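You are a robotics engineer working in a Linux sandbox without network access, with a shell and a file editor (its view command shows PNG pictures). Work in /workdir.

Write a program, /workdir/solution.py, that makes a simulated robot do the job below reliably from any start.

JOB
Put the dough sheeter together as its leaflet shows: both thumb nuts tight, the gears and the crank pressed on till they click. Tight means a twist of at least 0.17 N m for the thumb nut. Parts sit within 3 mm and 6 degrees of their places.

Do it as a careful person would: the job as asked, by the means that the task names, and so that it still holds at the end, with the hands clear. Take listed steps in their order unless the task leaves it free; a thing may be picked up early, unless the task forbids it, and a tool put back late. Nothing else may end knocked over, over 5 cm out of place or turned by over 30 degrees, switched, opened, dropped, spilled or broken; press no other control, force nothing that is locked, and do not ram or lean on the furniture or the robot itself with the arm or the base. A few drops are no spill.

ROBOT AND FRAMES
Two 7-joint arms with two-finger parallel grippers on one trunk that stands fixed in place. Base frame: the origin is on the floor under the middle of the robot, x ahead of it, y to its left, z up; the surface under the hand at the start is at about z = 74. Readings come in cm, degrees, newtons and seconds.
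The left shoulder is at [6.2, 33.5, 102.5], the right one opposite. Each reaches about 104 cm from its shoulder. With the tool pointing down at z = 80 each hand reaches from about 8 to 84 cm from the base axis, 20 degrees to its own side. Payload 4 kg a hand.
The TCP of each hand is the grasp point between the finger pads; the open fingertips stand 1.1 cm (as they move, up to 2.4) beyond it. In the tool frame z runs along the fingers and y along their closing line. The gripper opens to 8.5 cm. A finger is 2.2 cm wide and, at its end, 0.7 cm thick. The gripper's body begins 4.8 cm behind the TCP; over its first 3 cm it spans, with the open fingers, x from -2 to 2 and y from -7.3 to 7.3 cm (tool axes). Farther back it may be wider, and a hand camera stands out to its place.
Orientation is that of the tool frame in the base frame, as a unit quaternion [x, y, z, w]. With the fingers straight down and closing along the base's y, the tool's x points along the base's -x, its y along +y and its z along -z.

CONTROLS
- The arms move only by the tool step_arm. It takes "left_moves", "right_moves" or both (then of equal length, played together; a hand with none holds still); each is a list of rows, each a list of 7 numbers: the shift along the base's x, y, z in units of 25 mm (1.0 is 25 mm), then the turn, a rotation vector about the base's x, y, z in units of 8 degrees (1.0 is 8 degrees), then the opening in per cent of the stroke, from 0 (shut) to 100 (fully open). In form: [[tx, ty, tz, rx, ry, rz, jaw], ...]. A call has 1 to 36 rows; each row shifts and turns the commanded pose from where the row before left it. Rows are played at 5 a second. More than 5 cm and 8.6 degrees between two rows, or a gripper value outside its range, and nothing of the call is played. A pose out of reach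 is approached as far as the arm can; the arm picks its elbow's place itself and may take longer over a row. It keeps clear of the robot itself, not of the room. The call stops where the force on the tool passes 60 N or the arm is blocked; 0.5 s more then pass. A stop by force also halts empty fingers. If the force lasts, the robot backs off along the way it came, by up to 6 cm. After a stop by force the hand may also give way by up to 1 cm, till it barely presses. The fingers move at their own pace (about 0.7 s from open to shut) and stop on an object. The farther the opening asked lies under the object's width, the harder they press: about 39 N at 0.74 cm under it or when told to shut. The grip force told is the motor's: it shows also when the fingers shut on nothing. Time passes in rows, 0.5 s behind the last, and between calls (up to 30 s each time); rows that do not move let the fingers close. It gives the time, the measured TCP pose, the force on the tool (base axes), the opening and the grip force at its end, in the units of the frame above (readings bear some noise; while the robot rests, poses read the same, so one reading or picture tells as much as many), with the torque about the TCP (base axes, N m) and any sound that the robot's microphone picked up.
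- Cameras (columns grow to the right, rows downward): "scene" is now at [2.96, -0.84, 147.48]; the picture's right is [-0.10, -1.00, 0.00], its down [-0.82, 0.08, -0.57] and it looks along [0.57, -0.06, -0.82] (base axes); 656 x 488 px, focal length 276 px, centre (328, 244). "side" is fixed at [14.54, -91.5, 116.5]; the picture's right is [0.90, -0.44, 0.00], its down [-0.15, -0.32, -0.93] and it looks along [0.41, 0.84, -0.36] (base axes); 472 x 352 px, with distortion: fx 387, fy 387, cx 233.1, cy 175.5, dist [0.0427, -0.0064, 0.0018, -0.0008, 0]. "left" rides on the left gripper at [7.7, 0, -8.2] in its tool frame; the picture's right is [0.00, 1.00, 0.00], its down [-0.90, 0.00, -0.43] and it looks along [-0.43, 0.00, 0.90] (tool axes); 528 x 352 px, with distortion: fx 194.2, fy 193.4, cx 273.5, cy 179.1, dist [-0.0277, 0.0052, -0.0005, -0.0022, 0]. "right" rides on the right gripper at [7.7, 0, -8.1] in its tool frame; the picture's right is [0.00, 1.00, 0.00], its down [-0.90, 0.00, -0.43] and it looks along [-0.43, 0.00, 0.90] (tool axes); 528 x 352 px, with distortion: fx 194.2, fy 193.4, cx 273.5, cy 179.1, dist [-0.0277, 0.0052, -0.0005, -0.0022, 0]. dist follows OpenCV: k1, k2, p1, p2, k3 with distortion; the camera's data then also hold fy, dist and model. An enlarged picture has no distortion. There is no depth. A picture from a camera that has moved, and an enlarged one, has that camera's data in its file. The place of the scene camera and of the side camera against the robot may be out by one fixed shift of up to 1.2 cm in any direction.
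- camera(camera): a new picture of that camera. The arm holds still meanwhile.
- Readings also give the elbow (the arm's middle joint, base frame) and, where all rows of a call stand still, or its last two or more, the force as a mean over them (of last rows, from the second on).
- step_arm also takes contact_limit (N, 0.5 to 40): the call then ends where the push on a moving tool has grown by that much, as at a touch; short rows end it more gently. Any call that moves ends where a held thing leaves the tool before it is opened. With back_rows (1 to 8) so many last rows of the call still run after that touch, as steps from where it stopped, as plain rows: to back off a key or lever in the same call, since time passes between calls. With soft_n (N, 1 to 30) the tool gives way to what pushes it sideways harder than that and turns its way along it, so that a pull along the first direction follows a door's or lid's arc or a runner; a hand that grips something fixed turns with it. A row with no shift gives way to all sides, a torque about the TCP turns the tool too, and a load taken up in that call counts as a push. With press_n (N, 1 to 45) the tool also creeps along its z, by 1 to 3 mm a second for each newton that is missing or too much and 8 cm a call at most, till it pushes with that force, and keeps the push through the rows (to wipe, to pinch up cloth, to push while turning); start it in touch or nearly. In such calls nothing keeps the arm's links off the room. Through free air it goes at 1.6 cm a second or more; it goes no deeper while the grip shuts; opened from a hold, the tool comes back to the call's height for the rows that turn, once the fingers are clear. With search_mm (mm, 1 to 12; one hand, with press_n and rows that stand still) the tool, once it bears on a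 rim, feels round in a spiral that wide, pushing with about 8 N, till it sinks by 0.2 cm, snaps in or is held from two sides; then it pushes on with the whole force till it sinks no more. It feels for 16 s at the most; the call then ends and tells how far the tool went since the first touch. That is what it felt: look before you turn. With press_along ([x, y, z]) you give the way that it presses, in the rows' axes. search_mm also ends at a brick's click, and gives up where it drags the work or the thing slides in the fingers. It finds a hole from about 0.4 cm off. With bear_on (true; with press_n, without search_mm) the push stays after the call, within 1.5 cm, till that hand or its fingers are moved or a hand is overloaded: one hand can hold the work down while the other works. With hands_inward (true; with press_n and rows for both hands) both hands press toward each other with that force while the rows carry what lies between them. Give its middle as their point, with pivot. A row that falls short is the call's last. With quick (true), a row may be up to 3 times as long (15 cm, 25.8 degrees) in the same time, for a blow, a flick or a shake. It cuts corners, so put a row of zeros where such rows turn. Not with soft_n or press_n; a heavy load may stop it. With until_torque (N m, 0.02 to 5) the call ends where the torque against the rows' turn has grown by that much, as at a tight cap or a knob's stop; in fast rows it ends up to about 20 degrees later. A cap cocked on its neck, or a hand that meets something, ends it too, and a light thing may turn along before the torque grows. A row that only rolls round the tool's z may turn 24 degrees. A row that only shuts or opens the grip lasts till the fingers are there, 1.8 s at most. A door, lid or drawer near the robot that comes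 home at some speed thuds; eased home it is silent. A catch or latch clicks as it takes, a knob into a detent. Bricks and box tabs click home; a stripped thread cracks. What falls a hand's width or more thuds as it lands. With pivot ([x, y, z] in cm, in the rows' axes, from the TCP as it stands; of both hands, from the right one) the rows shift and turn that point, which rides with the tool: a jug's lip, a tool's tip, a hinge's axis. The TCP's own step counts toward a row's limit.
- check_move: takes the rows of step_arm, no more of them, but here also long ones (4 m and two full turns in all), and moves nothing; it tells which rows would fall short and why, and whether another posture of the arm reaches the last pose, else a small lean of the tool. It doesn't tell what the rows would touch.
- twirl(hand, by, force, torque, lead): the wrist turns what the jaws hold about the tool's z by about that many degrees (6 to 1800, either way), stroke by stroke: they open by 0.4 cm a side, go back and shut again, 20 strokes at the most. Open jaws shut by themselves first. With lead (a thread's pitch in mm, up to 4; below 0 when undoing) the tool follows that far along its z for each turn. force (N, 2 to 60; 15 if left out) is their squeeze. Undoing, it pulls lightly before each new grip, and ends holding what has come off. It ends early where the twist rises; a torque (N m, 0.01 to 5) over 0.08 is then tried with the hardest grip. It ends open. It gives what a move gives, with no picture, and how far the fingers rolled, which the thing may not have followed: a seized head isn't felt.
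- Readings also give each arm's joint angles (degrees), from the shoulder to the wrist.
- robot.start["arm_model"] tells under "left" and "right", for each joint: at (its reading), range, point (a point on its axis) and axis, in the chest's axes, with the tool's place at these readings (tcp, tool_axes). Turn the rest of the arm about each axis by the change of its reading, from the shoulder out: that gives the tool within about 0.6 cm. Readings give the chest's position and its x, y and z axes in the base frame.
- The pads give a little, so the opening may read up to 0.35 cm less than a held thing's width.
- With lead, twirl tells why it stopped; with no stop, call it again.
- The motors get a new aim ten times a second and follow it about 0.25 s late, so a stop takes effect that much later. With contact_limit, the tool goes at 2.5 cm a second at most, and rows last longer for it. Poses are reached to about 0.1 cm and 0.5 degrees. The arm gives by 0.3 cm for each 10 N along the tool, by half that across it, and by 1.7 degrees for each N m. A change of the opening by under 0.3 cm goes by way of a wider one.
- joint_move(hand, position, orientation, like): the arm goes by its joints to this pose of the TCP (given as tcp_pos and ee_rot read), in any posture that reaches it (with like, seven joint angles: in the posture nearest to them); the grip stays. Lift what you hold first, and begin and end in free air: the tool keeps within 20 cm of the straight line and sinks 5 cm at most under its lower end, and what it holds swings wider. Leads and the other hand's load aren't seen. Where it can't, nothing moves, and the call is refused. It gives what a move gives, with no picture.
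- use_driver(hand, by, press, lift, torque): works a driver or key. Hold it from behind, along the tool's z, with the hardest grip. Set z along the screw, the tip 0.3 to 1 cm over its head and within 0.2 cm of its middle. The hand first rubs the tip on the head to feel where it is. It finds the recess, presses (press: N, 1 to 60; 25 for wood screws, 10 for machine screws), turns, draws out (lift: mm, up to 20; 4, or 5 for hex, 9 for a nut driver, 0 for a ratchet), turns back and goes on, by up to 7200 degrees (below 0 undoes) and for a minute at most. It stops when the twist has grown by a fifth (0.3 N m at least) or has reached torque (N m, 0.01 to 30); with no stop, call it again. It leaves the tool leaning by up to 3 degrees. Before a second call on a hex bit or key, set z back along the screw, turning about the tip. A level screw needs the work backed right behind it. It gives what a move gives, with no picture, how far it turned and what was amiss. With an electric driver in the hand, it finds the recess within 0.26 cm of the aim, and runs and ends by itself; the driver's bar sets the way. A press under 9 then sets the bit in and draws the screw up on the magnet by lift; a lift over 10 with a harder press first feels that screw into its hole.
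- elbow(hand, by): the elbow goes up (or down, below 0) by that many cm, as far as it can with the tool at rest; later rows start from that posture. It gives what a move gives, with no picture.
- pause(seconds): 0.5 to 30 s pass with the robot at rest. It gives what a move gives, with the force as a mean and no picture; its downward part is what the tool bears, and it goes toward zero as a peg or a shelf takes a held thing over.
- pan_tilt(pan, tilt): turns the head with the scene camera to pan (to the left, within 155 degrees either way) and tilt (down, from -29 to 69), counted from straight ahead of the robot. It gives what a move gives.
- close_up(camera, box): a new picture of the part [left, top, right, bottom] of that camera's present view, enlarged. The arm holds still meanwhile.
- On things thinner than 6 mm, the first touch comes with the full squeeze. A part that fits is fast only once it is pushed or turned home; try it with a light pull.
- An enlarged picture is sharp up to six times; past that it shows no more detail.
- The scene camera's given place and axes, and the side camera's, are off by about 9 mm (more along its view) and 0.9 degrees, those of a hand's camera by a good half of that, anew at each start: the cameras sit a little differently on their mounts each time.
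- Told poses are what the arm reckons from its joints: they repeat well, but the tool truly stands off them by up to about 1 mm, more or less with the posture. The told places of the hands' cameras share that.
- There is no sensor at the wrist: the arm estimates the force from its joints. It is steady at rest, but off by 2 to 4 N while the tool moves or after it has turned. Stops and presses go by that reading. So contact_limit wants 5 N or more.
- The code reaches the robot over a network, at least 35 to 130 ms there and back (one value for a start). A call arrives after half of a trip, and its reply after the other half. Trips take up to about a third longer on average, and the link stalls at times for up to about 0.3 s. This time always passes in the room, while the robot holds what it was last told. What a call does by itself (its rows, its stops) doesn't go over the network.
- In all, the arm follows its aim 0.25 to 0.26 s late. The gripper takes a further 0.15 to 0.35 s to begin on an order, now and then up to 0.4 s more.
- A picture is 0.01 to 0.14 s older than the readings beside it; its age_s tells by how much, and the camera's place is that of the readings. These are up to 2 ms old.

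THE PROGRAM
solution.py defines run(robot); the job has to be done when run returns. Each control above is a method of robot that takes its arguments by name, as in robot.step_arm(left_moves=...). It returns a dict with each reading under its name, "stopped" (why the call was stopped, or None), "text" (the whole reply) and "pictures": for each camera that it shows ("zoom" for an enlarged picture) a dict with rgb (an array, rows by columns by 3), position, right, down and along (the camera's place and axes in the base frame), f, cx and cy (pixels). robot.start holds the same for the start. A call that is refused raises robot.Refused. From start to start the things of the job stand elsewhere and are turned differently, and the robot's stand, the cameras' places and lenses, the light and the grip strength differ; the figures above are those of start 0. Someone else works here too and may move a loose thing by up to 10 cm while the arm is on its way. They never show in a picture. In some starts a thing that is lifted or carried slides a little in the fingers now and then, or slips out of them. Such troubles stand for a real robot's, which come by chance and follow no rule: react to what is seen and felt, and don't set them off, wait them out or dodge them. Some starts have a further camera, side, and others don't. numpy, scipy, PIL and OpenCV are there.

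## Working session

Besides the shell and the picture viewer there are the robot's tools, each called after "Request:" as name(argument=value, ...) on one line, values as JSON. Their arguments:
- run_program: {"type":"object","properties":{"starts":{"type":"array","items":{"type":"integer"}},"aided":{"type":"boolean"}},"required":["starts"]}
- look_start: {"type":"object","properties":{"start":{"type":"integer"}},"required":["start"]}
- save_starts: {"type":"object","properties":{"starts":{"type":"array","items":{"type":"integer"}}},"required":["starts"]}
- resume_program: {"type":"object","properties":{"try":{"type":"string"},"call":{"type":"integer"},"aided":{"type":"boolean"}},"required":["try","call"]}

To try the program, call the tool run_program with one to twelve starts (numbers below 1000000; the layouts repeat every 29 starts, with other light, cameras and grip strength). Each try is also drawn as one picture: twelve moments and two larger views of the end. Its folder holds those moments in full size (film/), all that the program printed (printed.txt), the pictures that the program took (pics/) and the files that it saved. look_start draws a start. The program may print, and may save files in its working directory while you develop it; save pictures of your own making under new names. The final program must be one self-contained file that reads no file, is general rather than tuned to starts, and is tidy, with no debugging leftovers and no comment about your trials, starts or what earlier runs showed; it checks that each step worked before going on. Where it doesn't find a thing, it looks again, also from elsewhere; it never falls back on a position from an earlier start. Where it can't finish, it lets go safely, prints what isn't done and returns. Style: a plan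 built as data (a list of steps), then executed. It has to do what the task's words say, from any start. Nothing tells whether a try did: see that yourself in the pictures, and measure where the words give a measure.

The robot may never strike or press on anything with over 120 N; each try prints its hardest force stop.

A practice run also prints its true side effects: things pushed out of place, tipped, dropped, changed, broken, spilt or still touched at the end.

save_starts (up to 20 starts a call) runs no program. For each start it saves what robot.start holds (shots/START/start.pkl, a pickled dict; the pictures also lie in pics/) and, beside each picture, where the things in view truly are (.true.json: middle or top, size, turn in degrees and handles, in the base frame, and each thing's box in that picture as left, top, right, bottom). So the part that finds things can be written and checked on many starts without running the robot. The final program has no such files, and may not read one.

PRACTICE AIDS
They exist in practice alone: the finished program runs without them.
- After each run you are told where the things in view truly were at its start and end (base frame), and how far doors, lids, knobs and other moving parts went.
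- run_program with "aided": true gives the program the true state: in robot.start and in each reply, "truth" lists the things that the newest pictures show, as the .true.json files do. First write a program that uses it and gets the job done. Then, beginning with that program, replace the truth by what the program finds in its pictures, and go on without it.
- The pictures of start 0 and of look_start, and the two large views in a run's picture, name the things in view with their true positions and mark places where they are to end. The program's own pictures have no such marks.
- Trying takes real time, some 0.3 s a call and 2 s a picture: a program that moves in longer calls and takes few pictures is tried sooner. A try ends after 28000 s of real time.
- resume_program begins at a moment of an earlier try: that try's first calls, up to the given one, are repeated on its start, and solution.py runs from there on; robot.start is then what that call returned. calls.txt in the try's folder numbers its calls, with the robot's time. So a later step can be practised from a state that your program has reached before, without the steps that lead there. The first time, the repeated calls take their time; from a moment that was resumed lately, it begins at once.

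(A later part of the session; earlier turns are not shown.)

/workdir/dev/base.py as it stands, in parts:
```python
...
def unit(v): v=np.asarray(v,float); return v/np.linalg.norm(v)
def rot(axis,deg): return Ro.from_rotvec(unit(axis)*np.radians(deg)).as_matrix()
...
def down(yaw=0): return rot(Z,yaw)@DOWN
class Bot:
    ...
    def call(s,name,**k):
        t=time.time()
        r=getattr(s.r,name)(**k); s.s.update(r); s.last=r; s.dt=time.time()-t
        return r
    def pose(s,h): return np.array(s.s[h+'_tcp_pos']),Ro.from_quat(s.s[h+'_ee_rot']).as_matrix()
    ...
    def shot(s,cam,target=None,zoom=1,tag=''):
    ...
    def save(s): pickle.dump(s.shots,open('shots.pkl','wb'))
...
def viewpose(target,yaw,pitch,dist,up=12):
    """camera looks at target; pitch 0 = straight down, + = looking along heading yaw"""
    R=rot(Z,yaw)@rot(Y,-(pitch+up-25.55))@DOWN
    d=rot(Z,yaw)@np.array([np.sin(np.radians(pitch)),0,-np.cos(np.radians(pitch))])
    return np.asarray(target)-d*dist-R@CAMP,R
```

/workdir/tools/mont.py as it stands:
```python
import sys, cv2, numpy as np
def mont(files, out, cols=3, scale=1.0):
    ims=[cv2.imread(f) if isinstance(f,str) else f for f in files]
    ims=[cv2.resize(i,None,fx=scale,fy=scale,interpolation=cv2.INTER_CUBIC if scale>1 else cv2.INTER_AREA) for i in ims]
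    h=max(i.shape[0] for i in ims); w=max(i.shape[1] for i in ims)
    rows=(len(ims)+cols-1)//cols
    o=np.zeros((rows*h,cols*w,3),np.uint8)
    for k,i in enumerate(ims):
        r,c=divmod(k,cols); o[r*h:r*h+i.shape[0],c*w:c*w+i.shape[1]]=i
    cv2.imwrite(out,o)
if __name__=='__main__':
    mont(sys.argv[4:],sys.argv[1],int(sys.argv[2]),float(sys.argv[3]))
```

Request:
run_program(starts=[9], aided=true)

```text
start 9: the program ran to its end; ended at 45 s after 66 calls; force stops 0; side effects: none; picture: runs/004_start9/film.png
truly, at the start (base frame, cm): sheeter frame middle [44.0, 2.8, 82.9], turned -99.0 degrees; roller scraper middle [47.1, 40.8, 75.8], turned -5.0 degrees; steel roller middle [47.5, 20.5, 76.5], turned -90.0 degrees; blue roller middle [46.3, 27.5, 76.5], turned -90.0 degrees; bearing block middle [28.5, -11.6, 75.8], turned -35.0 degrees; bearing cap middle [28.2, -3.7, 76.2], turned 15.0 degrees; feed shelf middle [42.4, -26.9, 75.0], turned -14.0 degrees; bearing block middle [25.6, -23.7, 75.8], turned 98.0 degrees; bearing cap middle [26.4, 6.3, 76.2], turned 25.0 degrees; feed shelf middle [34.9, -40.7, 75.0], turned 154.0 degrees; tie bar middle [37.4, 34.1, 75.1], turned -172.0 degrees; gear guard middle [58.3, -45.8, 80.2], turned -128.0 degrees; thumb nut middle [36.1, -14.3, 74.9], turned -25.0 degrees; thumb nut middle [45.2, -18.3, 74.9], turned -163.0 degrees; brass gear middle [56.6, -17.6, 76.5], turned -180.0 degrees; black gear middle [56.6, -22.4, 76.5], turned -180.0 degrees
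truly, at the end (base frame, cm): sheeter frame middle [44.0, 2.8, 82.9], turned -99.0 degrees; roller scraper middle [47.1, 40.8, 75.8], turned -5.0 degrees; steel roller middle [47.5, 20.5, 76.5], turned -90.0 degrees; blue roller middle [46.3, 27.5, 76.5], turned -90.0 degrees; bearing block middle [28.5, -11.6, 75.8], turned -35.0 degrees; bearing cap middle [28.2, -3.7, 76.2], turned 15.0 degrees; feed shelf middle [42.4, -26.9, 75.0], turned -14.0 degrees; bearing block middle [25.6, -23.7, 75.8], turned 98.0 degrees; bearing cap middle [26.4, 6.3, 76.2], turned 25.0 degrees; feed shelf middle [34.9, -40.7, 75.0], turned 154.0 degrees; tie bar middle [37.4, 34.1, 75.1], turned -172.0 degrees; gear guard middle [58.3, -45.8, 80.2], turned -128.0 degrees; thumb nut middle [36.1, -14.3, 74.9], turned -25.0 degrees; thumb nut middle [45.2, -18.3, 74.9], turned -163.0 degrees; brass gear middle [56.6, -17.6, 76.5], turned -180.0 degrees; black gear middle [56.6, -22.4, 76.5], turned -180.0 degrees
nd 8.0 degrees; another posture of the arm reaches the last pose)', 'right hand would fall short': 'row 1, 2, 3, 4, 5, 6 (row 1: joint 6, 7 at its end (1 is at the shoulder); short by 1.1 cm and 8.0 degrees; another posture of the arm reaches the last pose)', 'pictures': {}}
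move right [ 43.8   -1.56 104.48] err [-6.004  1.444  0.137] [-10.896  -4.674 -44.954] F [0.1, -0.6, 1.1] w 8.53 j [4.5, 72.8, -126.2, 80.0, 77.0, 117.4, 175.7]  t 42.0 dt 0.5
shot 17 right 135 35 380.5 (354, 528, 3) dt 0.6
{'stopped': None, 'text': 'right hand would fall short: row 1, 2, 3, 4, 5, 6, 7, 8, 9, 10, 11, 12 (row 1: joint 6, 7 at its end (1 is at the shoulder); short by 0.9 cm and 7.0 degrees; no clear posture reaches the last pose from here; it does with the tool turned by [10.0, -11.0, -4.0] degrees about the base axes)', 'right hand would fall short': 'row 1, 2, 3, 4, 5, 6, 7, 8, 9, 10, 11, 12 (row 1: joint 6, 7 at its end (1 is at the shoulder); short by 0.9 cm and 7.0 degrees; no clear posture reaches the last pose from here; it does with the tool turned by [10.0, -11.0, -4.0] degrees about the base axes)', 'pictures': {}}
move right [ 43.68  -1.56 104.35] err [-8.527 -4.36   0.007] [ -8.96   -9.186 -89.777] F [0.0, -0.6, 1.5] w 8.53 j [4.4, 72.9, -126.1, 80.4, 76.9, 117.3, 175.4]  t 43.0 dt 0.4
shot 18 right 180 35 380.6 (354, 528, 3) dt 0.6
{'stopped': None, 'text': 'right hand would fall short: row 1, 2, 3, 4, 5, 6, 7, 8, 9, 10, 11, 12, 13, 14, 15, 16, 17 (row 1: joint 6, 7 at its end (1 is at the shoulder); short by 0.6 cm and 8.0 degrees; no clear posture reaches the last pose from here; it does with the tool turned by [11.0, -11.0, 0.0] degrees about the base axes)', 'right hand would fall short': 'row 1, 2, 3, 4, 5, 6, 7, 8, 9, 10, 11, 12, 13, 14, 15, 16, 17 (row 1: joint 6, 7 at its end (1 is at the shoulder); short by 0.6 cm and 8.0 degrees; no clear posture reaches the last pose from here; it does with the tool turned by [11.0, -11.0, 0.0] degrees about the base axes)', 'pictures': {}}
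move right [ 43.59  -1.44 104.38] err [-4.87  -8.7   -0.597] [  -2.603   -7.049 -134.395] F [1.0, -1.1, 0.8] w 8.53 j [4.3, 73.1, -126.4, 80.7, 76.9, 117.0, 175.7]  t 43.9 dt 0.5
shot 19 right 225 30 380.5 (354, 528, 3) dt 0.6
move right [ 42.72  -9.05 105.29] err [ 2.72 35.95 -4.71] [ 8.679 -0.568  0.162] F [0.9, 0.1, 0.8] w 8.53 j [-6.0, 70.6, -127.5, 87.6, 69.3, 117.4, 175.4]  t 45.2 dt 0.6
shot 20 scene  1914.2 (488, 656, 3) dt 0.6
shot 21 right  194.2 (352, 528, 3) dt 0.9
```

```bash
cd /workdir; ls runs/004_start9; cut -c1-330 runs/004_start9/printed.txt; P=runs/004_start9/pics;  python3 tools/mont.py view/a.png 3 1 $(ls $P/*zoom.png | head -12);
```

```text
calls.txt
film
film.png
pics
printed.txt
shots.pkl
solution.py
/workdir/runs/004_start9 2
cpu 0.27287888526916504
[{'name': 'sheeter frame', 'centre': [44.0, 2.8, 82.9], 'size': [24.8, 17.6, 17.8], 'yaw': -99.0, 'tilt': 0, 'foot_top_z': [74.0, 91.8]}, {'name': 'roller scraper', 'centre': [47.1, 40.8, 75.8], 'size': [16.0, 2.2, 3.7], 'yaw': -5.0, 'tilt': 0, 'foot_top_z': [74.0, 77.7]}, {'name': 'steel roller', 'centre': [47.5, 20.5, 76.5], '
move right [ 39.99 -44.92 109.99] err [-0.01  0.08 -0.01] [0.    0.    0.115] F [-0.7, -1.8, -0.1] w 8.53 j [-75.6, 33.2, -95.5, 88.0, 33.2, 94.7, 162.1]  t 2.6 dt 1.1
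{'stopped': None, 'text': 'every row is in reach', 'every row is in reach': '', 'pictures': {}}
move left [ 49.58   2.78 103.16] err [ 0.004 -0.02  -0.013] [-0.228  0.117  0.027] F [1.6, -0.1, -0.3] w 8.53 j [25.9, 41.9, -11.5, 50.1, -0.3, 99.8, 144.9]  t 3.8 dt 0.5
shot 0 left 0 0 380.2 (354, 528, 3) dt 0.7
{'stopped': None, 'text': 'every row is in reach', 'every row is in reach': '', 'pictures': {}}
move left [ 35.81   2.81 104.44] err [0.017 0.01  0.097] [ 0.155 -0.226 -0.204] F [2.1, -1.5, -0.9] w 8.53 j [51.7, 8.4, -7.9, 102.0, 22.9, 60.3, 111.0]  t 5.7 dt 0.9
shot 1 left 0 35 380.1 (354, 528, 3) dt 0.9
{'stopped': None, 'text': 'every row is in reach', 'every row is in reach': '', 'pictures': {}}
move left [ 38.18   8.68 104.27] err [-0.016  0.076 -0.073] [-0.279  0.258  0.2  ] F [3.6, -2.5, 0.3] w 8.53 j [-32.5, 38.2, -106.6, 110.0, 50.4, 67.3, 138.6]  t 10.1 dt 1.8
shot 2 left -45 35 380.2 (354, 528, 3) dt 0.6
{'stopped': None, 'text': 'every row is in reach', 'every row is in reach': '', 'pictures': {}}
move left [ 44.02  10.94 104.28] err [ 0.02  -0.067 -0.063] [-0.153 -0.284 -0.194] F [3.7, -4.1, 0.5] w 8.53 j [-11.2, 81.4, -140.5, 95.0, 74.0, 116.8, 175.6]  t 12.4 dt 1.0
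shot 3 left -90 35 380.2 (354, 528, 3) dt 1.0
{'stopped': None, 'text': 'left hand would fall short: row 1, 2, 3, 4 (row 1: joint 6, 7 at its end (1 is at the shoulder); short by 1.0 cm and 2.0 degrees; another posture of the arm reaches the last pose)', 'left hand would fall short': 'row 1, 2, 3, 4 (row 1: joint 6, 7 at its end (1 is at the shoulder); short by 1.0 cm and 2
move left [ 43.87  13.75 103.52] err [ -0.13  -12.317   3.618] [24.537 -0.627  0.393] F [4.9, -2.4, 0.4] w 8.53 j [-14.9, 86.6, -146.7, 100.3, 74.2, 117.5, 175.3]  t 13.4 dt 0.4
shot 4 left -90 65 380.5 (354, 528, 3) dt 0.6
{'stopped': None, 'text': 'left hand would fall short: row 3, 4 (row 3: joint 6, 7 at its end (1 is at the shoulder); short by 2.9 cm and 7.0 degrees; another posture of the arm reaches the last pose)', 'left hand would fall short': 'row 3, 4 (row 3: joint 6, 7 at its end (1 is at the shoulder); short by 2.9 cm and 7.0 degrees; 
move left [ 43.77   7.14 104.68] err [-0.23   5.964 -1.123] [-14.584  -0.345   0.639] F [4.5, -3.4, 2.5] w 8.53 j [-3.7, 73.3, -129.2, 86.3, 73.1, 117.6, 175.1]  t 14.7 dt 0.6
shot 5 left -90 10 380.4 (354, 528, 3) dt 0.6
{'stopped': None, 'text': 'left hand would fall short: row 1, 2, 3, 4, 5, 6 (row 1: joint 6, 7 at its end (1 is at the shoulder); short by 1.1 cm and 8.0 degrees; another posture of the arm reaches the last pose)', 'left hand would fall short': 'row 1, 2, 3, 4, 5, 6 (row 1: joint 6, 7 at its end (1 is at the shoulder); short by 
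move left [ 43.78   7.22 104.59] err [-6.024 -1.384  0.247] [ 9.763 -4.348 45.173] F [4.3, -3.4, 0.9] w 8.53 j [-3.8, 73.5, -129.3, 86.6, 73.0, 117.5, 175.4]  t 15.7 dt 0.4
shot 6 left -135 35 380.4 (354, 528, 3) dt 0.6
{'stopped': None, 'text': 'left hand would fall short: row 1, 2, 3, 4, 5, 6, 7, 8, 9, 10, 11, 12 (row 1: joint 6, 7 at its end (1 is at the shoulder); short by 0.8 cm and 7.0 degrees; no clear posture reaches the last pose from here; it does with the tool turned by [0.0, -15.0, 0.0] degrees about the base axes)', 'left hand woul
move left [ 43.65   7.11 104.6 ] err [-8.557  4.31   0.257] [ 7.936 -8.414 89.87 ] F [3.7, -3.1, 1.5] w 8.53 j [-3.7, 73.4, -129.3, 86.7, 73.0, 117.4, 175.2]  t 16.7 dt 0.5
shot 7 left -180 35 380.4 (354, 528, 3) dt 1.0
{'stopped': None, 'text': 'left hand would fall short: row 1, 2, 3, 4, 5, 6, 7, 8, 9, 10, 11, 12, 13, 14, 15, 16, 17 (row 1: joint 6, 7 at its end (1 is at the shoulder); short by 0.6 cm and 8.0 degrees; another posture of the arm reaches the last pose)', 'left hand would fall short': 'row 1, 2, 3, 4, 5, 6, 7, 8, 9, 10, 11, 12, 
move left [ 43.54   7.13 104.47] err [-4.92   8.79  -0.507] [  2.037  -5.835 134.695] F [4.0, -3.3, 0.3] w 8.53 j [-4.0, 73.8, -129.6, 87.2, 72.9, 117.1, 175.5]  t 17.7 dt 0.5
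shot 8 left -225 30 380.2 (354, 528, 3) dt 1.4
{'stopped': None, 'text': 'left hand would fall short: row 1, 2, 3, 4, 5, 6, 7, 8, 9, 10, 11, 12, 13, 14, 15, 16, 17, 18, 19, 20, 21, 22, 23 (row 1: joint 6, 7 at its end (1 is at the shoulder); short by 0.3 cm and 8.0 degrees; another posture of the arm reaches the last pose)', 'left hand would fall short': 'row 1, 2, 3, 4, 5, 
move left [ 43.43   7.04 104.5 ] err [-0.57   6.618 -1.237] [ -0.416   8.08  179.427] F [3.0, -2.9, 0.9] w 8.53 j [-3.9, 73.7, -129.5, 87.3, 72.8, 117.0, 175.3]  t 18.7 dt 0.5
shot 9 left -270 20 380.2 (354, 528, 3) dt 0.6
1.96 times; it has an f, cx and cy of its own ['stopped', 'text', '1.96 times; it has an f, cx and cy of its own', 'truth', 'pictures']
move left [ 43.36   7.17 104.52] err [  3.36 -12.83 -10.48] [-10.64    5.849  59.057] F [3.3, -3.5, 0.7] w 8.53 j [-4.0, 73.8, -129.7, 87.5, 72.6, 117.1, 175.6]  t 19.6 dt 0.4
move left [ 40.25  40.68 109.28] err [ 0.25 -4.32 -0.72] [-1.074 -0.796 -5.158] F [3.2, -1.8, 0.5] w 8.53 j [-56.7, 58.9, -125.1, 91.3, 52.9, 117.4, 175.6]  t 21.9 dt 1.1
{'stopped': None, 'text': 'every row is in reach', 'every row is in reach': '', 'pictures': {}}
move right [ 49.56   2.6  103.22] err [-0.016 -0.2    0.047] [-0.141 -0.11  -0.214] F [0.6, 0.0, -0.1] w 8.53 j [19.8, 55.1, -59.4, 38.5, 34.7, 108.6, 124.1]  t 25.6 dt 1.5
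shot 10 right 0 0 380.2 (354, 528, 3) dt 1.2
{'stopped': None, 'text': 'every row is in reach', 'every row is in reach': '', 'pictures': {}}
move right [ 35.88   2.97 104.28] err [ 0.087  0.17  -0.063] [ 0.134  0.021 -0.091] F [-0.1, -2.2, 0.7] w 8.53 j [20.4, 25.9, -62.0, 92.6, 45.6, 75.2, 88.3]  t 28.3 dt 1.1
shot 11 right 0 35 380.2 (354, 528, 3) dt 0.8
{'stopped': None, 'text': "right hand would fall short: row 5 (row 5: the arm would meet the robot's body; short by 1.6 cm and 4.0 degrees; no clear posture reaches the last pose from here; it does with the tool turned by [-8.0, 0.0, -12.0] degrees about the base axes)", 'right hand would fall short': "row 5 (row 5: the arm woul
move right [26.14  2.83 96.79] err [1.162 0.03  1.032] [-0.202  4.139 -0.108] F [0.2, -4.4, 2.7] w 8.53 j [74.2, 27.9, -30.4, 118.0, 67.3, 76.8, 35.1]  t 30.1 dt 0.9
shot 12 right 0 70 380.4 (354, 528, 3) dt 0.8
{'stopped': None, 'text': 'every row is in reach', 'every row is in reach': '', 'pictures': {}}
move right [ 38.21  -3.01 104.32] err [ 0.014 -0.006 -0.023] [0.11  0.386 0.423] F [0.2, -1.4, 0.7] w 8.53 j [-17.8, 16.1, -73.5, 104.8, 23.0, 50.8, 161.6]  t 34.1 dt 1.7
shot 13 right 45 35 380.4 (354, 528, 3) dt 1.2
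{'stopped': None, 'text': 'every row is in reach', 'every row is in reach': '', 'pictures': {}}
move right [ 43.93  -5.48 104.24] err [-0.07  -0.073 -0.103] [ 0.566  0.09  -0.478] F [0.6, -0.5, 0.7] w 8.53 j [-8.1, 77.6, -132.5, 91.8, 74.0, 108.8, 175.3]  t 36.4 dt 1.0
shot 14 right 90 35 380.1 (354, 528, 3) dt 0.7
{'stopped': None, 'text': 'right hand would fall short: row 3, 4 (row 3: joint 6, 7 at its end (1 is at the shoulder); short by 3.0 cm and 6.0 degrees; another posture of the arm reaches the last pose)', 'right hand would fall short': 'row 3, 4 (row 3: joint 6, 7 at its end (1 is at the shoulder); short by 3.0 cm and 6.0 degrees
move right [ 43.83 -13.72 101.96] err [-0.17   6.747  2.058] [-13.222  -0.078  -0.398] F [-0.1, -1.9, 0.7] w 8.53 j [-14.5, 97.2, -156.7, 106.5, 77.8, 117.5, 175.4]  t 38.5 dt 0.9
shot 15 right 90 65 380.4 (354, 528, 3) dt 0.7
{'stopped': None, 'text': 'right hand would fall short: row 5, 6 (row 5: joint 6, 7 at its end (1 is at the shoulder); short by 2.8 cm and 6.0 degrees; another posture of the arm reaches the last pose)', 'right hand would fall short': 'row 5, 6 (row 5: joint 6, 7 at its end (1 is at the shoulder); short by 2.8 cm and 6.0 degrees
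move right [ 43.8   -1.44 104.49] err [-0.2   -5.864 -1.313] [13.616 -0.178 -0.482] F [0.4, -0.9, 1.0] w 8.53 j [4.6, 72.8, -126.1, 80.0, 77.1, 117.4, 175.2]  t 41.0 dt 1.1
shot 16 right 90 10 380.5 (354, 528, 3) dt 1.1
{'stopped': None, 'text': 'right hand would fall short: row 1, 2, 3, 4, 5, 6 (row 1: joint 6, 7 at its end (1 is at the shoulder); short by 1.1 cm and 8.0 degrees; another posture of the arm reaches the last pose)', 'right hand would fall short': 'row 1, 2, 3, 4, 5, 6 (row 1: joint 6, 7 at its end (1 is at the shoulder); short b
move right [ 43.8   -1.56 104.48] err [-6.004  1.444  0.137] [-10.896  -4.674 -44.954] F [0.1, -0.6, 1.1] w 8.53 j [4.5, 72.8, -126.2, 80.0, 77.0, 117.4, 175.7]  t 42.0 dt 0.5
shot 17 right 135 35 380.5 (354, 528, 3) dt 0.6
{'stopped': None, 'text': 'right hand would fall short: row 1, 2, 3, 4, 5, 6, 7, 8, 9, 10, 11, 12 (row 1: joint 6, 7 at its end (1 is at the shoulder); short by 0.9 cm and 7.0 degrees; no clear posture reaches the last pose from here; it does with the tool turned by [10.0, -11.0, -4.0] degrees about the base axes)', 'right hand 
move right [ 43.68  -1.56 104.35] err [-8.527 -4.36   0.007] [ -8.96   -9.186 -89.777] F [0.0, -0.6, 1.5] w 8.53 j [4.4, 72.9, -126.1, 80.4, 76.9, 117.3, 175.4]  t 43.0 dt 0.4
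shot 18 right 180 35 380.6 (354, 528, 3) dt 0.6
{'stopped': None, 'text': 'right hand would fall short: row 1, 2, 3, 4, 5, 6, 7, 8, 9, 10, 11, 12, 13, 14, 15, 16, 17 (row 1: joint 6, 7 at its end (1 is at the shoulder); short by 0.6 cm and 8.0 degrees; no clear posture reaches the last pose from here; it does with the tool turned by [11.0, -11.0, 0.0] degrees about the base a
move right [ 43.59  -1.44 104.38] err [-4.87  -8.7   -0.597] [  -2.603   -7.049 -134.395] F [1.0, -1.1, 0.8] w 8.53 j [4.3, 73.1, -126.4, 80.7, 76.9, 117.0, 175.7]  t 43.9 dt 0.5
shot 19 right 225 30 380.5 (354, 528, 3) dt 0.6
move right [ 42.72  -9.05 105.29] err [ 2.72 35.95 -4.71] [ 8.679 -0.568  0.162] F [0.9, 0.1, 0.8] w 8.53 j [-6.0, 70.6, -127.5, 87.6, 69.3, 117.4, 175.4]  t 45.2 dt 0.6
shot 20 scene  1914.2 (488, 656, 3) dt 0.6
shot 21 right  194.2 (352, 528, 3) dt 0.9
```

View /workdir/view/a.png

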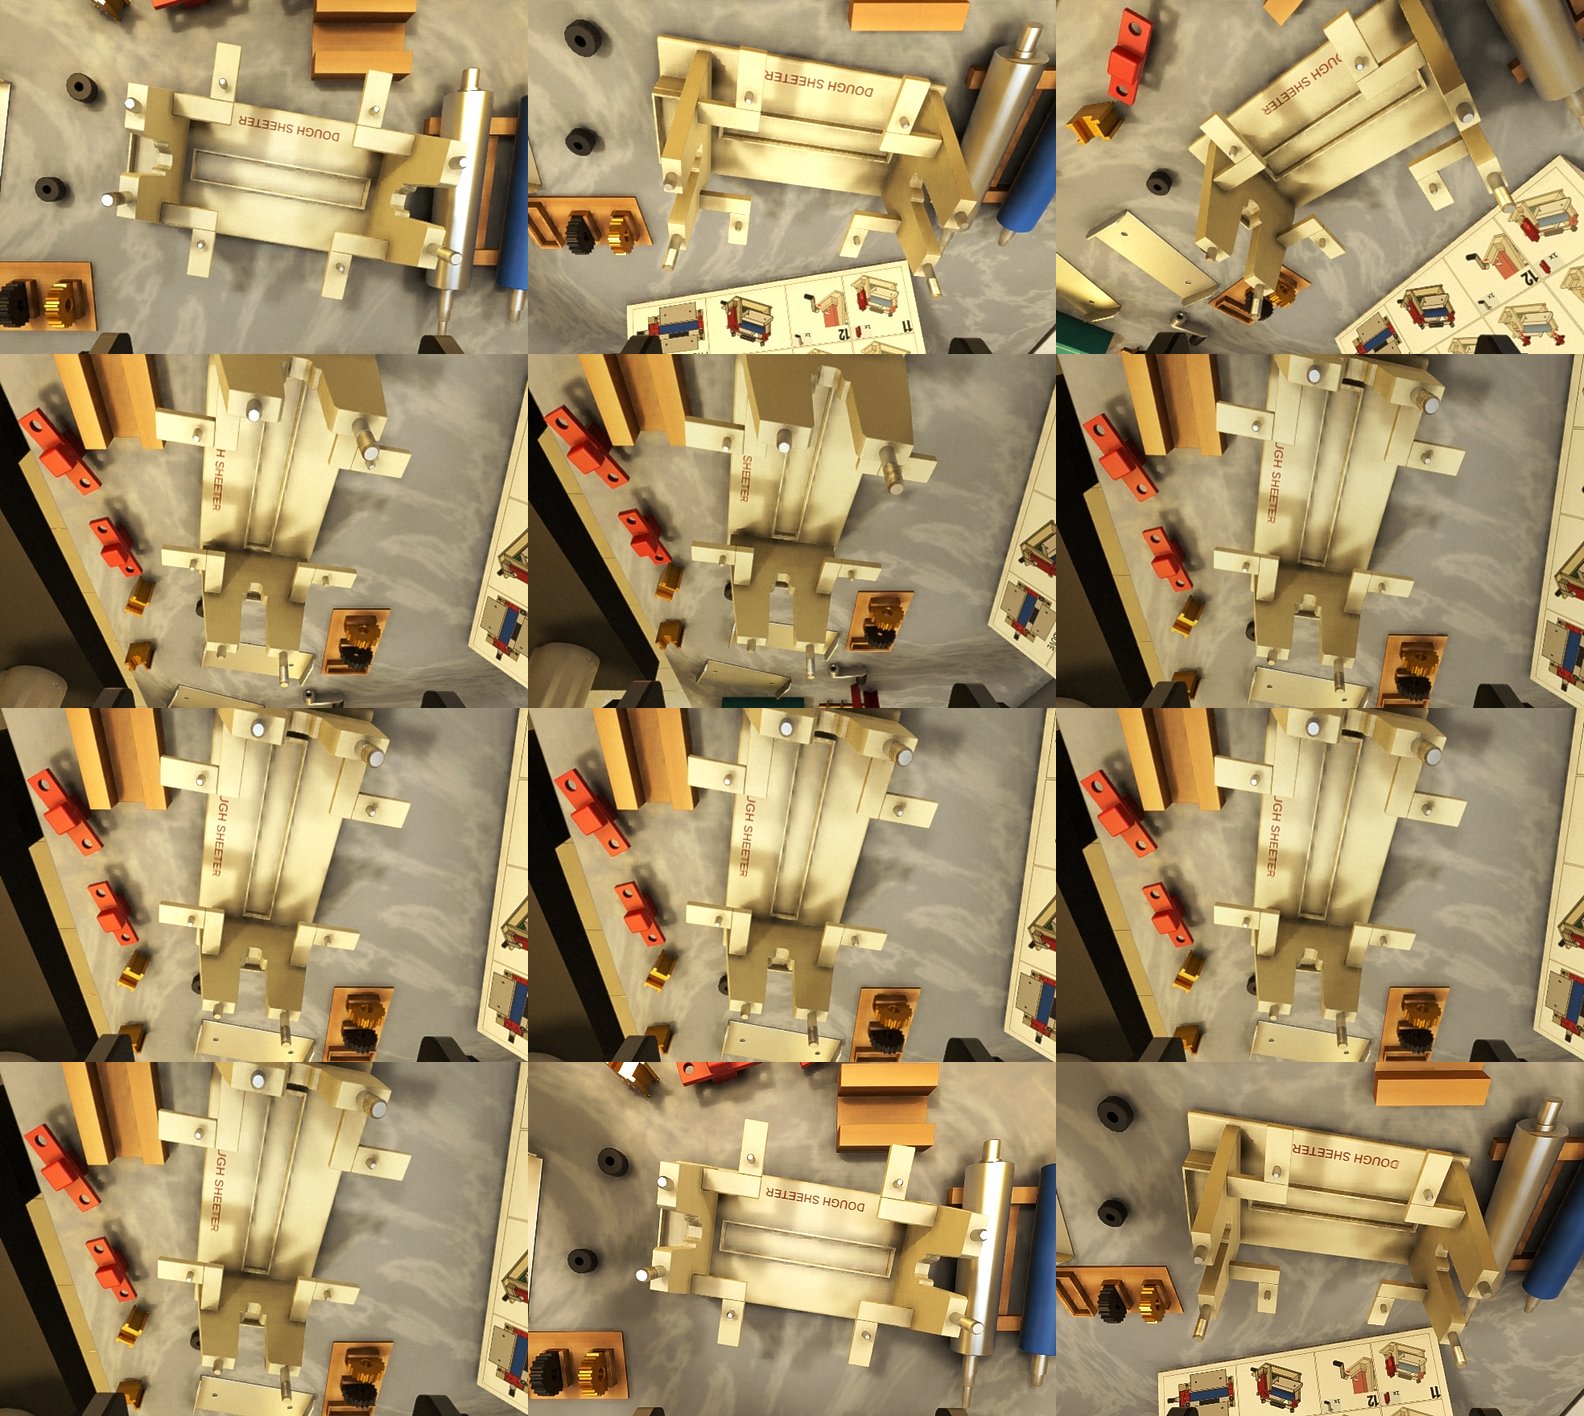

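```bash
cd /workdir; python3 - <<'E'
import pickle, numpy as np
from scipy.spatial.transform import Rotation as Ro
np.set_printoptions(precision=3,suppress=True,linewidth=200)
S=pickle.load(open('runs/004_start9/shots.pkl','rb'))
for p in S:
    h=p['cam']
    if h=='scene': print({k:v for k,v in p.items() if k not in('rgb','state')}); continue
    d=p['state']; R=Ro.from_quat(d[h+'_ee_rot']).as_matrix()
    C=np.c_[p['right'],p['down'],p['along']]
    print(h,R.T@(p['position']-d[h+'_tcp_pos']),Ro.from_matrix(R.T@C).as_euler('zyx',degrees=True),p['f'],p['cx'],p['cy'],p['age_s'],d['chest position'],d['chest axes'][0])
for s in range(29):
    d=pickle.load(open(f'shots/{s}/start.pkl','rb'))
    print(s,d['left_joint angles'],d['right_joint angles'])
E
```

```text
left [ 7.581  0.084 -8.109] [ 90.09  -25.538  -0.056] 380.2 260.8 259.8 0.041 [0.0, -0.0, 102.49] [1.0, 0.0, 0.0]
left [ 7.674  0.057 -8.065] [ 90.03  -25.492  -0.049] 380.1 262.6 262.3 0.041 [0.0, -0.0, 102.49] [1.0, 0.0, 0.0]
left [ 7.677  0.061 -8.069] [ 89.933 -25.461  -0.168] 380.2 261.3 259.2 0.018 [-0.01, -0.0, 102.49] [1.0, 0.0, 0.0]
left [ 7.763  0.049 -8.129] [ 90.007 -25.387  -0.101] 380.2 263.4 261.4 0.042 [0.0, -0.0, 102.49] [1.0, 0.0, 0.0]
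left [ 7.75   0.021 -8.129] [ 89.933 -25.42    0.02 ] 380.5 264.2 253.8 0.048 [0.0, 0.01, 102.49] [1.0, 0.0, 0.0]
left [ 7.775  0.098 -8.088] [ 90.023 -25.476  -0.055] 380.4 261.2 254.3 0.046 [0.0, -0.0, 102.49] [1.0, -0.0001, 0.0]
left [ 7.786  0.037 -8.081] [ 90.068 -25.58    0.033] 380.4 261.2 253.0 0.043 [0.0, -0.0, 102.49] [1.0, 0.0, 0.0]
left [ 7.781  0.054 -8.11 ] [ 89.883 -25.557  -0.101] 380.4 259.4 254.3 0.042 [0.0, -0.0, 102.49] [1.0, 0.0, 0.0]
left [ 7.78   0.095 -8.1  ] [ 90.079 -25.507   0.028] 380.2 257.3 256.1 0.049 [0.0, -0.0, 102.49] [1.0, 0.0, 0.0]
left [ 7.782  0.07  -8.091] [ 89.928 -25.514  -0.082] 380.2 255.9 257.4 0.022 [0.0, -0.0, 102.49] [1.0, 0.0, 0.0]
right [ 7.648 -0.085 -8.125] [ 89.962 -25.597  -0.107] 380.2 259.2 260.7 0.029 [0.0, -0.0, 102.49] [1.0, 0.0, 0.0]
right [ 7.623 -0.065 -8.084] [ 90.003 -25.52   -0.037] 380.2 264.9 260.6 0.025 [0.0, -0.0, 102.49] [1.0, 0.0, 0.0]
right [ 7.672 -0.065 -8.049] [ 89.945 -25.556  -0.133] 380.4 261.6 257.8 0.024 [0.0, -0.0, 102.49] [1.0, 0.0, 0.0]
right [ 7.699 -0.066 -8.103] [ 89.998 -25.532   0.139] 380.4 264.5 259.2 0.033 [0.0, -0.0, 102.49] [1.0, 0.0, 0.0]
right [ 7.735 -0.088 -8.187] [ 89.951 -25.308   0.037] 380.1 262.6 261.6 0.037 [0.0, -0.0, 102.49] [1.0, 0.0, 0.0]
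right [ 7.77  -0.069 -8.17 ] [ 89.997 -25.514   0.116] 380.4 262.5 250.7 0.017 [0.0, -0.0, 102.49] [1.0, 0.0, 0.0]
right [ 7.746 -0.083 -8.139] [ 89.96  -25.367   0.063] 380.5 263.7 249.7 0.025 [0.0, -0.0, 102.49] [1.0, 0.0, 0.0]
right [ 7.759 -0.083 -8.124] [ 89.894 -25.533  -0.055] 380.5 263.9 247.5 0.022 [0.0, -0.0, 102.49] [1.0, 0.0, 0.0]
right [ 7.749 -0.103 -8.123] [ 89.862 -25.548  -0.056] 380.6 265.5 246.7 0.028 [0.0, -0.0, 102.49] [1.0, 0.0, 0.0]
right [ 7.741 -0.109 -8.145] [ 89.959 -25.402  -0.007] 380.5 267.0 251.6 0.034 [0.0, -0.0, 102.49] [1.0, 0.0, 0.0]
{'position': array([  2.33,  -0.7 , 146.85]), 'right': array([-0.087, -0.996,  0.   ]), 'down': array([-0.859,  0.075, -0.506]), 'along': array([ 0.504, -0.044, -0.862]), 'f': 1914.2, 'cx': 506.7, 'cy': 323.5, 'age_s': 0.04, 'cam': 'scene', 'tag': ''}
right [ 7.763 -0.101 -8.124] [ 89.921 -25.441   0.035] 194.2 273.5 179.1 0.025 [0.0, -0.0, 102.49] [1.0, -0.0001, 0.0]
0 [20.6, 22.3, -19.1, 66.2, 7.2, 92.6, 142.0] [26.5, 29.6, 58.2, 78.5, -25.0, 85.2, -149.8]
1 [-11.5, 31.4, -50.0, 77.8, 23.7, 81.5, 142.3] [-40.3, 30.3, -78.3, 82.1, 29.6, 90.9, 144.4]
2 [-8.9, 16.9, -44.4, 82.2, 11.8, 85.7, 144.8] [4.3, 22.3, -36.3, 83.2, 13.2, 78.8, 139.0]
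3 [3.6, 13.4, -25.8, 80.3, 5.8, 87.6, 151.0] [-18.6, 17.8, -56.6, 81.6, 14.8, 88.3, 142.9]
4 [12.7, 36.0, -31.0, 61.6, 17.6, 86.6, 140.3] [30.0, 24.5, 55.4, 86.2, -20.4, 80.0, -153.3]
5 [-7.3, 24.8, -35.0, 80.1, 14.1, 79.5, 152.2] [-11.4, 17.4, -46.5, 87.5, 12.6, 80.5, 144.2]
6 [1.2, 8.4, -20.1, 89.2, 2.8, 83.0, 158.5] [-12.1, 29.2, -46.5, 80.5, 21.0, 79.2, 145.4]
7 [-16.9, 19.3, -55.7, 84.8, 15.9, 84.3, 141.0] [-43.9, 33.5, -83.5, 86.7, 33.4, 89.2, 141.2]
8 [15.3, 20.9, -23.7, 71.5, 8.2, 89.3, 142.3] [25.9, 22.1, 51.5, 92.1, -17.8, 74.3, -151.5]
9 [27.8, 25.7, -10.5, 79.7, 4.7, 75.0, 141.4] [-39.0, 33.7, -80.2, 84.6, 33.2, 89.1, 140.1]
10 [3.8, 15.6, -28.8, 79.8, 7.4, 86.5, 147.8] [-26.3, 31.4, -63.3, 85.2, 28.2, 80.6, 141.8]
11 [-4.4, 30.2, -40.5, 76.5, 19.5, 80.3, 144.8] [-43.3, 38.2, -85.6, 91.5, 38.2, 86.1, 135.8]
12 [0.4, 19.1, -37.4, 80.5, 11.5, 84.3, 142.4] [-8.2, 31.8, -47.3, 76.6, 23.1, 81.4, 141.9]
13 [39.7, 17.2, -4.8, 84.5, 1.7, 78.6, 135.5] [-51.6, 32.5, -88.8, 87.5, 32.5, 91.4, 144.0]
14 [-8.4, 19.9, -48.1, 82.8, 14.8, 83.8, 140.4] [-29.2, 16.9, -64.7, 85.5, 15.2, 87.1, 144.7]
15 [13.8, 24.6, -27.7, 81.6, 11.5, 76.6, 138.0] [-36.8, 32.6, -63.7, 86.6, 29.3, 79.2, 150.9]
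16 [5.5, 30.5, -51.0, 70.6, 23.2, 89.0, 127.3] [-34.4, 29.4, -71.0, 82.1, 27.7, 87.7, 144.7]
17 [-13.8, 30.6, -50.3, 80.4, 23.3, 79.8, 143.3] [-23.6, 18.2, -60.0, 88.2, 15.8, 82.6, 142.8]
18 [-0.1, 12.0, -27.8, 81.3, 5.6, 88.0, 152.6] [-13.9, 29.4, -49.2, 80.1, 22.2, 80.6, 144.6]
19 [34.4, 46.4, -9.8, 25.7, 7.4, 108.1, 141.2] [2.6, 17.7, 38.2, 87.7, -11.0, 78.2, -143.4]
20 [0.4, 13.7, -29.8, 81.6, 6.8, 86.4, 150.1] [-17.6, 30.0, -55.8, 77.4, 24.5, 85.0, 143.5]
21 [-8.7, 25.3, -35.7, 83.7, 15.0, 75.8, 152.0] [-41.0, 17.8, -77.1, 86.4, 17.4, 89.3, 144.5]
22 [8.3, 14.6, -22.1, 80.5, 5.5, 86.0, 149.9] [-33.2, 20.3, -73.7, 85.0, 19.4, 89.2, 140.3]
23 [-37.0, 34.6, -76.1, 89.4, 33.8, 82.6, 138.8] [-4.3, 19.4, -42.6, 83.3, 13.1, 82.5, 141.7]
24 [-12.6, 15.5, -25.8, 85.9, 6.6, 80.1, 166.5] [2.7, 21.9, -37.2, 84.5, 13.3, 78.0, 139.3]
25 [-4.0, 18.1, -20.9, 81.4, 6.5, 81.7, 163.0] [-11.2, 16.5, -46.9, 79.9, 12.0, 88.6, 145.2]
26 [7.0, 20.8, -31.5, 82.2, 10.9, 80.0, 141.3] [29.5, 25.8, 52.0, 85.7, -20.5, 78.3, -156.1]
27 [53.8, 23.5, 7.4, 66.7, -3.0, 89.8, 133.0] [32.3, 27.0, 72.4, 82.1, -25.7, 89.1, -141.5]
28 [6.8, 19.2, -30.4, 78.3, 9.5, 85.0, 143.2] [-36.5, 33.3, -76.6, 85.4, 32.3, 86.5, 140.3]
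```

```bash
cd /workdir; cat >> dev/base.py <<'E'
def rodr(a,t):
    K=np.array([[0,-a[2],a[1]],[a[2],0,-a[0]],[-a[1],a[0],0]])
    return np.eye(3)+np.sin(t)*K+(1-np.cos(t))*K@K
class Kin:
    def __init__(s,start,h):
        m=start['arm_model'][h]; c=np.array(start['chest position'])
        s.at=np.array(m['at']); s.lim=np.array(m['range']); s.pt=np.array(m['point'])+c; s.ax=np.array([unit(a) for a in m['axis']])
        s.tcp=np.array(m['tcp'])+c; s.R=Ro.from_matrix(np.array(m['tool_axes']).T).as_matrix(); s.sg=1 if h=='left' else -1
    def fk(s,q):
        R=np.eye(3); t=np.zeros(3); P=[];A=[]
        for i in range(7):
            P.append(R@s.pt[i]+t); A.append(R@s.ax[i])
            Q=rodr(s.ax[i],np.radians(q[i]-s.at[i])); t=t+R@(s.pt[i]-Q@s.pt[i]); R=R@Q
        return R@s.tcp+t,R@s.R,np.array(P),np.array(A)
    def ik(s,p,R,j3=0):
        d=p-31*R[:,2]-s.pt[1]; hd=np.degrees(np.arctan2(d[1],d[0])); yaw=np.degrees(np.arctan2(-R[0,1],R[1,1]))
        q=np.array([-s.sg*hd,30,j3,80,0,70,s.sg*((hd-yaw)%360-180)])
        free=[0,1,3,4,5,6]
        for it in range(60):
            t,Q,P,A=s.fk(q); e=np.r_[p-t,30*Ro.from_matrix(R@Q.T).as_rotvec()]
            if np.linalg.norm(e)<0.01: break
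            J=np.r_[np.cross(A,t-P).T,30*A.T][:,free]
            dq=np.linalg.solve(J.T@J+4*np.eye(6),J.T@e); dq*=min(1,0.4/np.abs(dq).max()); q[free]+=np.degrees(dq)
        else: return None
        q=(q+180)%360-180
        return q
    def best(s,p,R):
        o=[]
        for j3 in (0,-25,25,-50,50,-80,80,-110,110):
            q=s.ik(p,R,j3)
            if q is not None:
                m=min((q-s.lim[:,0]).min(),(s.lim[:,1]-q).min())
                if m>3: return q
def jmove(b,h,p,R):
    q=Kin(b.r.start,h).best(np.asarray(p,float),R)
    if q is None: print('no ik',h,p); return False
    try: r=b.call('joint_move',hand=h,position=[float(a) for a in p],orientation=[float(a) for a in Ro.from_matrix(R).as_quat()],like=[float(a) for a in q])
    except b.r.Refused as e: print('refused',e); return False
    print('jmove',h,b.pose(h)[0]-p,q,r[h+'_joint angles'],r['stopped'],r['time'],'dt %.1f'%b.dt)
    return True
def things(robot,name): return [t for t in robot.start['truth'] if t['name']==name]
E
cat dev/base.py > solution.py; cat >> solution.py <<'E'
def run(robot):
    b=Bot(robot)
    F=np.array(things(robot,'sheeter frame')[0]['centre'])
    jmove(b,'right',[30,-60,105],down(90))
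    for h,L in (('left',[(0,0,32),(0,35,32),(45,30,32),(90,20,32),(135,20,32),(180,20,32),(180,-10,32),(225,30,32),(270,0,32),(270,30,34),(260,60,38),(300,55,38)]),
                ('right',[(0,0,32),(0,35,32),(-9,62,34),(-45,30,32),(-90,20,32),(-135,20,32),(180,20,32),(135,35,32),(90,0,32),(90,30,34),(81,60,38),(110,60,38),(50,60,38)])):
        for yaw,pitch,dist in L:
            p,R=viewpose(F,yaw,pitch,dist)
            if jmove(b,h,p,R):
                b.call('pause',seconds=0.5)
                b.shot(h,F,2,f'{yaw} {pitch}')
                Rf=rot(Z,-99)
                for dx in (-9,9):
                    b.shot(h,F+Rf@[dx,0,1],4,f'{yaw} {pitch} {dx}')
        b.shot(h)
        jmove(b,h,[30,60 if h=='left' else -60,105],down(-90 if h=='left' else 90))
    b.shot('scene',F,6)
    b.shot('scene',F,3)
    b.shot('scene')
    b.save()
E
```

```text
(no output)
```

Request:
run_program(starts=[9], aided=true)

```text
start 9: the program ran to its end; ended at 127 s after 128 calls; force stops 0; side effects: none; picture: runs/005_start9/film.png
truly, at the start (base frame, cm): sheeter frame middle [44.0, 2.8, 82.9], turned -99.0 degrees; roller scraper middle [47.1, 40.8, 75.8], turned -5.0 degrees; steel roller middle [47.5, 20.5, 76.5], turned -90.0 degrees; blue roller middle [46.3, 27.5, 76.5], turned -90.0 degrees; bearing block middle [28.5, -11.6, 75.8], turned -35.0 degrees; bearing cap middle [28.2, -3.7, 76.2], turned 15.0 degrees; feed shelf middle [42.4, -26.9, 75.0], turned -14.0 degrees; bearing block middle [25.6, -23.7, 75.8], turned 98.0 degrees; bearing cap middle [26.4, 6.3, 76.2], turned 25.0 degrees; feed shelf middle [34.9, -40.7, 75.0], turned 154.0 degrees; tie bar middle [37.4, 34.1, 75.1], turned -172.0 degrees; gear guard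 middle [58.3, -45.8, 80.2], turned -128.0 degrees; thumb nut middle [36.1, -14.3, 74.9], turned -25.0 degrees; thumb nut middle [45.2, -18.3, 74.9], turned -163.0 degrees; brass gear middle [56.6, -17.6, 76.5], turned -180.0 degrees; black gear middle [56.6, -22.4, 76.5], turned -180.0 degrees
truly, at the end (base frame, cm): sheeter frame middle [44.0, 2.8, 82.9], turned -99.0 degrees; roller scraper middle [47.1, 40.8, 75.8], turned -5.0 degrees; steel roller middle [47.5, 20.5, 76.5], turned -90.0 degrees; blue roller middle [46.3, 27.5, 76.5], turned -90.0 degrees; bearing block middle [28.5, -11.6, 75.8], turned -35.0 degrees; bearing cap middle [28.2, -3.7, 76.2], turned 15.0 degrees; feed shelf middle [42.4, -26.9, 75.0], turned -14.0 degrees; bearing block middle [25.6, -23.7, 75.8], turned 98.0 degrees; bearing cap middle [26.4, 6.3, 76.2], turned 25.0 degrees; feed shelf middle [34.9, -40.7, 75.0], turned 154.0 degrees; tie bar middle [37.4, 34.1, 75.1], turned -172.0 degrees; gear guard middle [58.3, -45.8, 80.2], turned -128.0 degrees; thumb nut middle [36.1, -14.3, 74.9], turned -25.0 degrees; thumb nut middle [45.2, -18.3, 74.9], turned -163.0 degrees; brass gear middle [56.6, -17.6, 76.5], turned -180.0 degrees; black gear middle [56.6, -22.4, 76.5], turned -180.0 degrees
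 (354, 528, 3) dt 0.6
jmove right [-0.011 -0.051  0.003] [43.335 39.299  0.    48.077  0.195 99.08   1.692] [43.6, 39.0, 0.9, 48.5, -0.5, 98.7, 1.9] None 95.8 dt 1.2
shot 52 right -135 20 380.2 (354, 528, 3) dt 1.1
shot 53 right -135 20 -9 761.5 (354, 528, 3) dt 0.7
shot 54 right -135 20 9 769.9 (354, 528, 3) dt 0.7
jmove right [-0.048 -0.03  -0.007] [ 39.093  36.733   0.     52.766  -4.075  95.505 -39.3  ] [39.4, 36.6, 0.8, 53.0, -4.5, 95.4, -38.9] None 100.0 dt 1.2
shot 55 right 180 20 380.2 (354, 528, 3) dt 0.7
shot 56 right 180 20 -9 768.4 (354, 528, 3) dt 0.7
shot 57 right 180 20 9 763.9 (354, 528, 3) dt 0.5
jmove right [ 0.026 -0.006  0.017] [ 22.87   36.454   0.     59.385 -19.814  92.434 -67.267] [23.4, 36.4, 1.0, 59.3, -20.1, 92.6, -67.2] None 103.5 dt 0.9
shot 58 right 135 35 380.2 (354, 528, 3) dt 0.7
shot 59 right 135 35 -9 772.4 (354, 528, 3) dt 0.6
shot 60 right 135 35 9 759.3 (354, 528, 3) dt 0.6
jmove right [0.    0.014 0.047] [  51.873   46.451    0.      36.635    8.729  107.461 -140.012] [52.5, 46.3, 2.1, 36.8, 7.2, 107.2, -139.4] None 109.3 dt 2.2
shot 61 right 90 0 380.2 (354, 528, 3) dt 0.7
shot 62 right 90 0 -9 772.9 (354, 528, 3) dt 0.6
shot 63 right 90 0 9 755.7 (354, 528, 3) dt 0.5
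jmove right [ 0.    -0.003  0.031] [  27.257   16.625    0.      85.171  -15.422   71.164 -113.145] [26.6, 16.7, -1.0, 85.1, -15.0, 71.2, -113.5] None 113.6 dt 1.4
shot 64 right 90 30 380.2 (354, 528, 3) dt 0.6
shot 65 right 90 30 -9 773.4 (354, 528, 3) dt 0.6
shot 66 right 90 30 9 757.9 (354, 528, 3) dt 0.5
jmove right [-0.006 -0.02  -0.006] [-14.273  11.328   0.    119.559 -51.961  66.388 -55.248] [-12.6, 11.3, 2.2, 119.7, -52.4, 66.8, -54.9] None 118.6 dt 1.7
shot 67 right 81 60 380.2 (354, 528, 3) dt 0.5
shot 68 right 81 60 -9 772.4 (354, 528, 3) dt 0.5
shot 69 right 81 60 9 765.9 (354, 528, 3) dt 0.4
jmove right [-0.051 -0.012 -0.036] [ -6.227  36.243   0.     78.702 -40.547  89.999 -54.423] [-6.4, 36.2, -0.4, 78.8, -40.4, 89.9, -54.8] None 122.6 dt 1.1
shot 70 right 110 60 380.2 (354, 528, 3) dt 0.8
shot 71 right 110 60 -9 772.9 (354, 528, 3) dt 0.5
shot 72 right 110 60 9 764.4 (354, 528, 3) dt 0.4
no ik right [ 30.054 -13.821 101.866]
shot 73 right  194.2 (352, 528, 3) dt 0.6
jmove right [0.04 0.01 0.  ] [-48.579   7.89    0.     97.269   0.003  74.849 -41.414] [-46.2, 7.9, 2.6, 97.2, -0.3, 74.9, -41.2] None 127.1 dt 1.4
shot 74 scene  1914.2 (488, 656, 3) dt 0.8
shot 75 scene  957.5 (488, 656, 3) dt 0.6
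shot 76 scene  319.2 (488, 656, 3) dt 0.6
```

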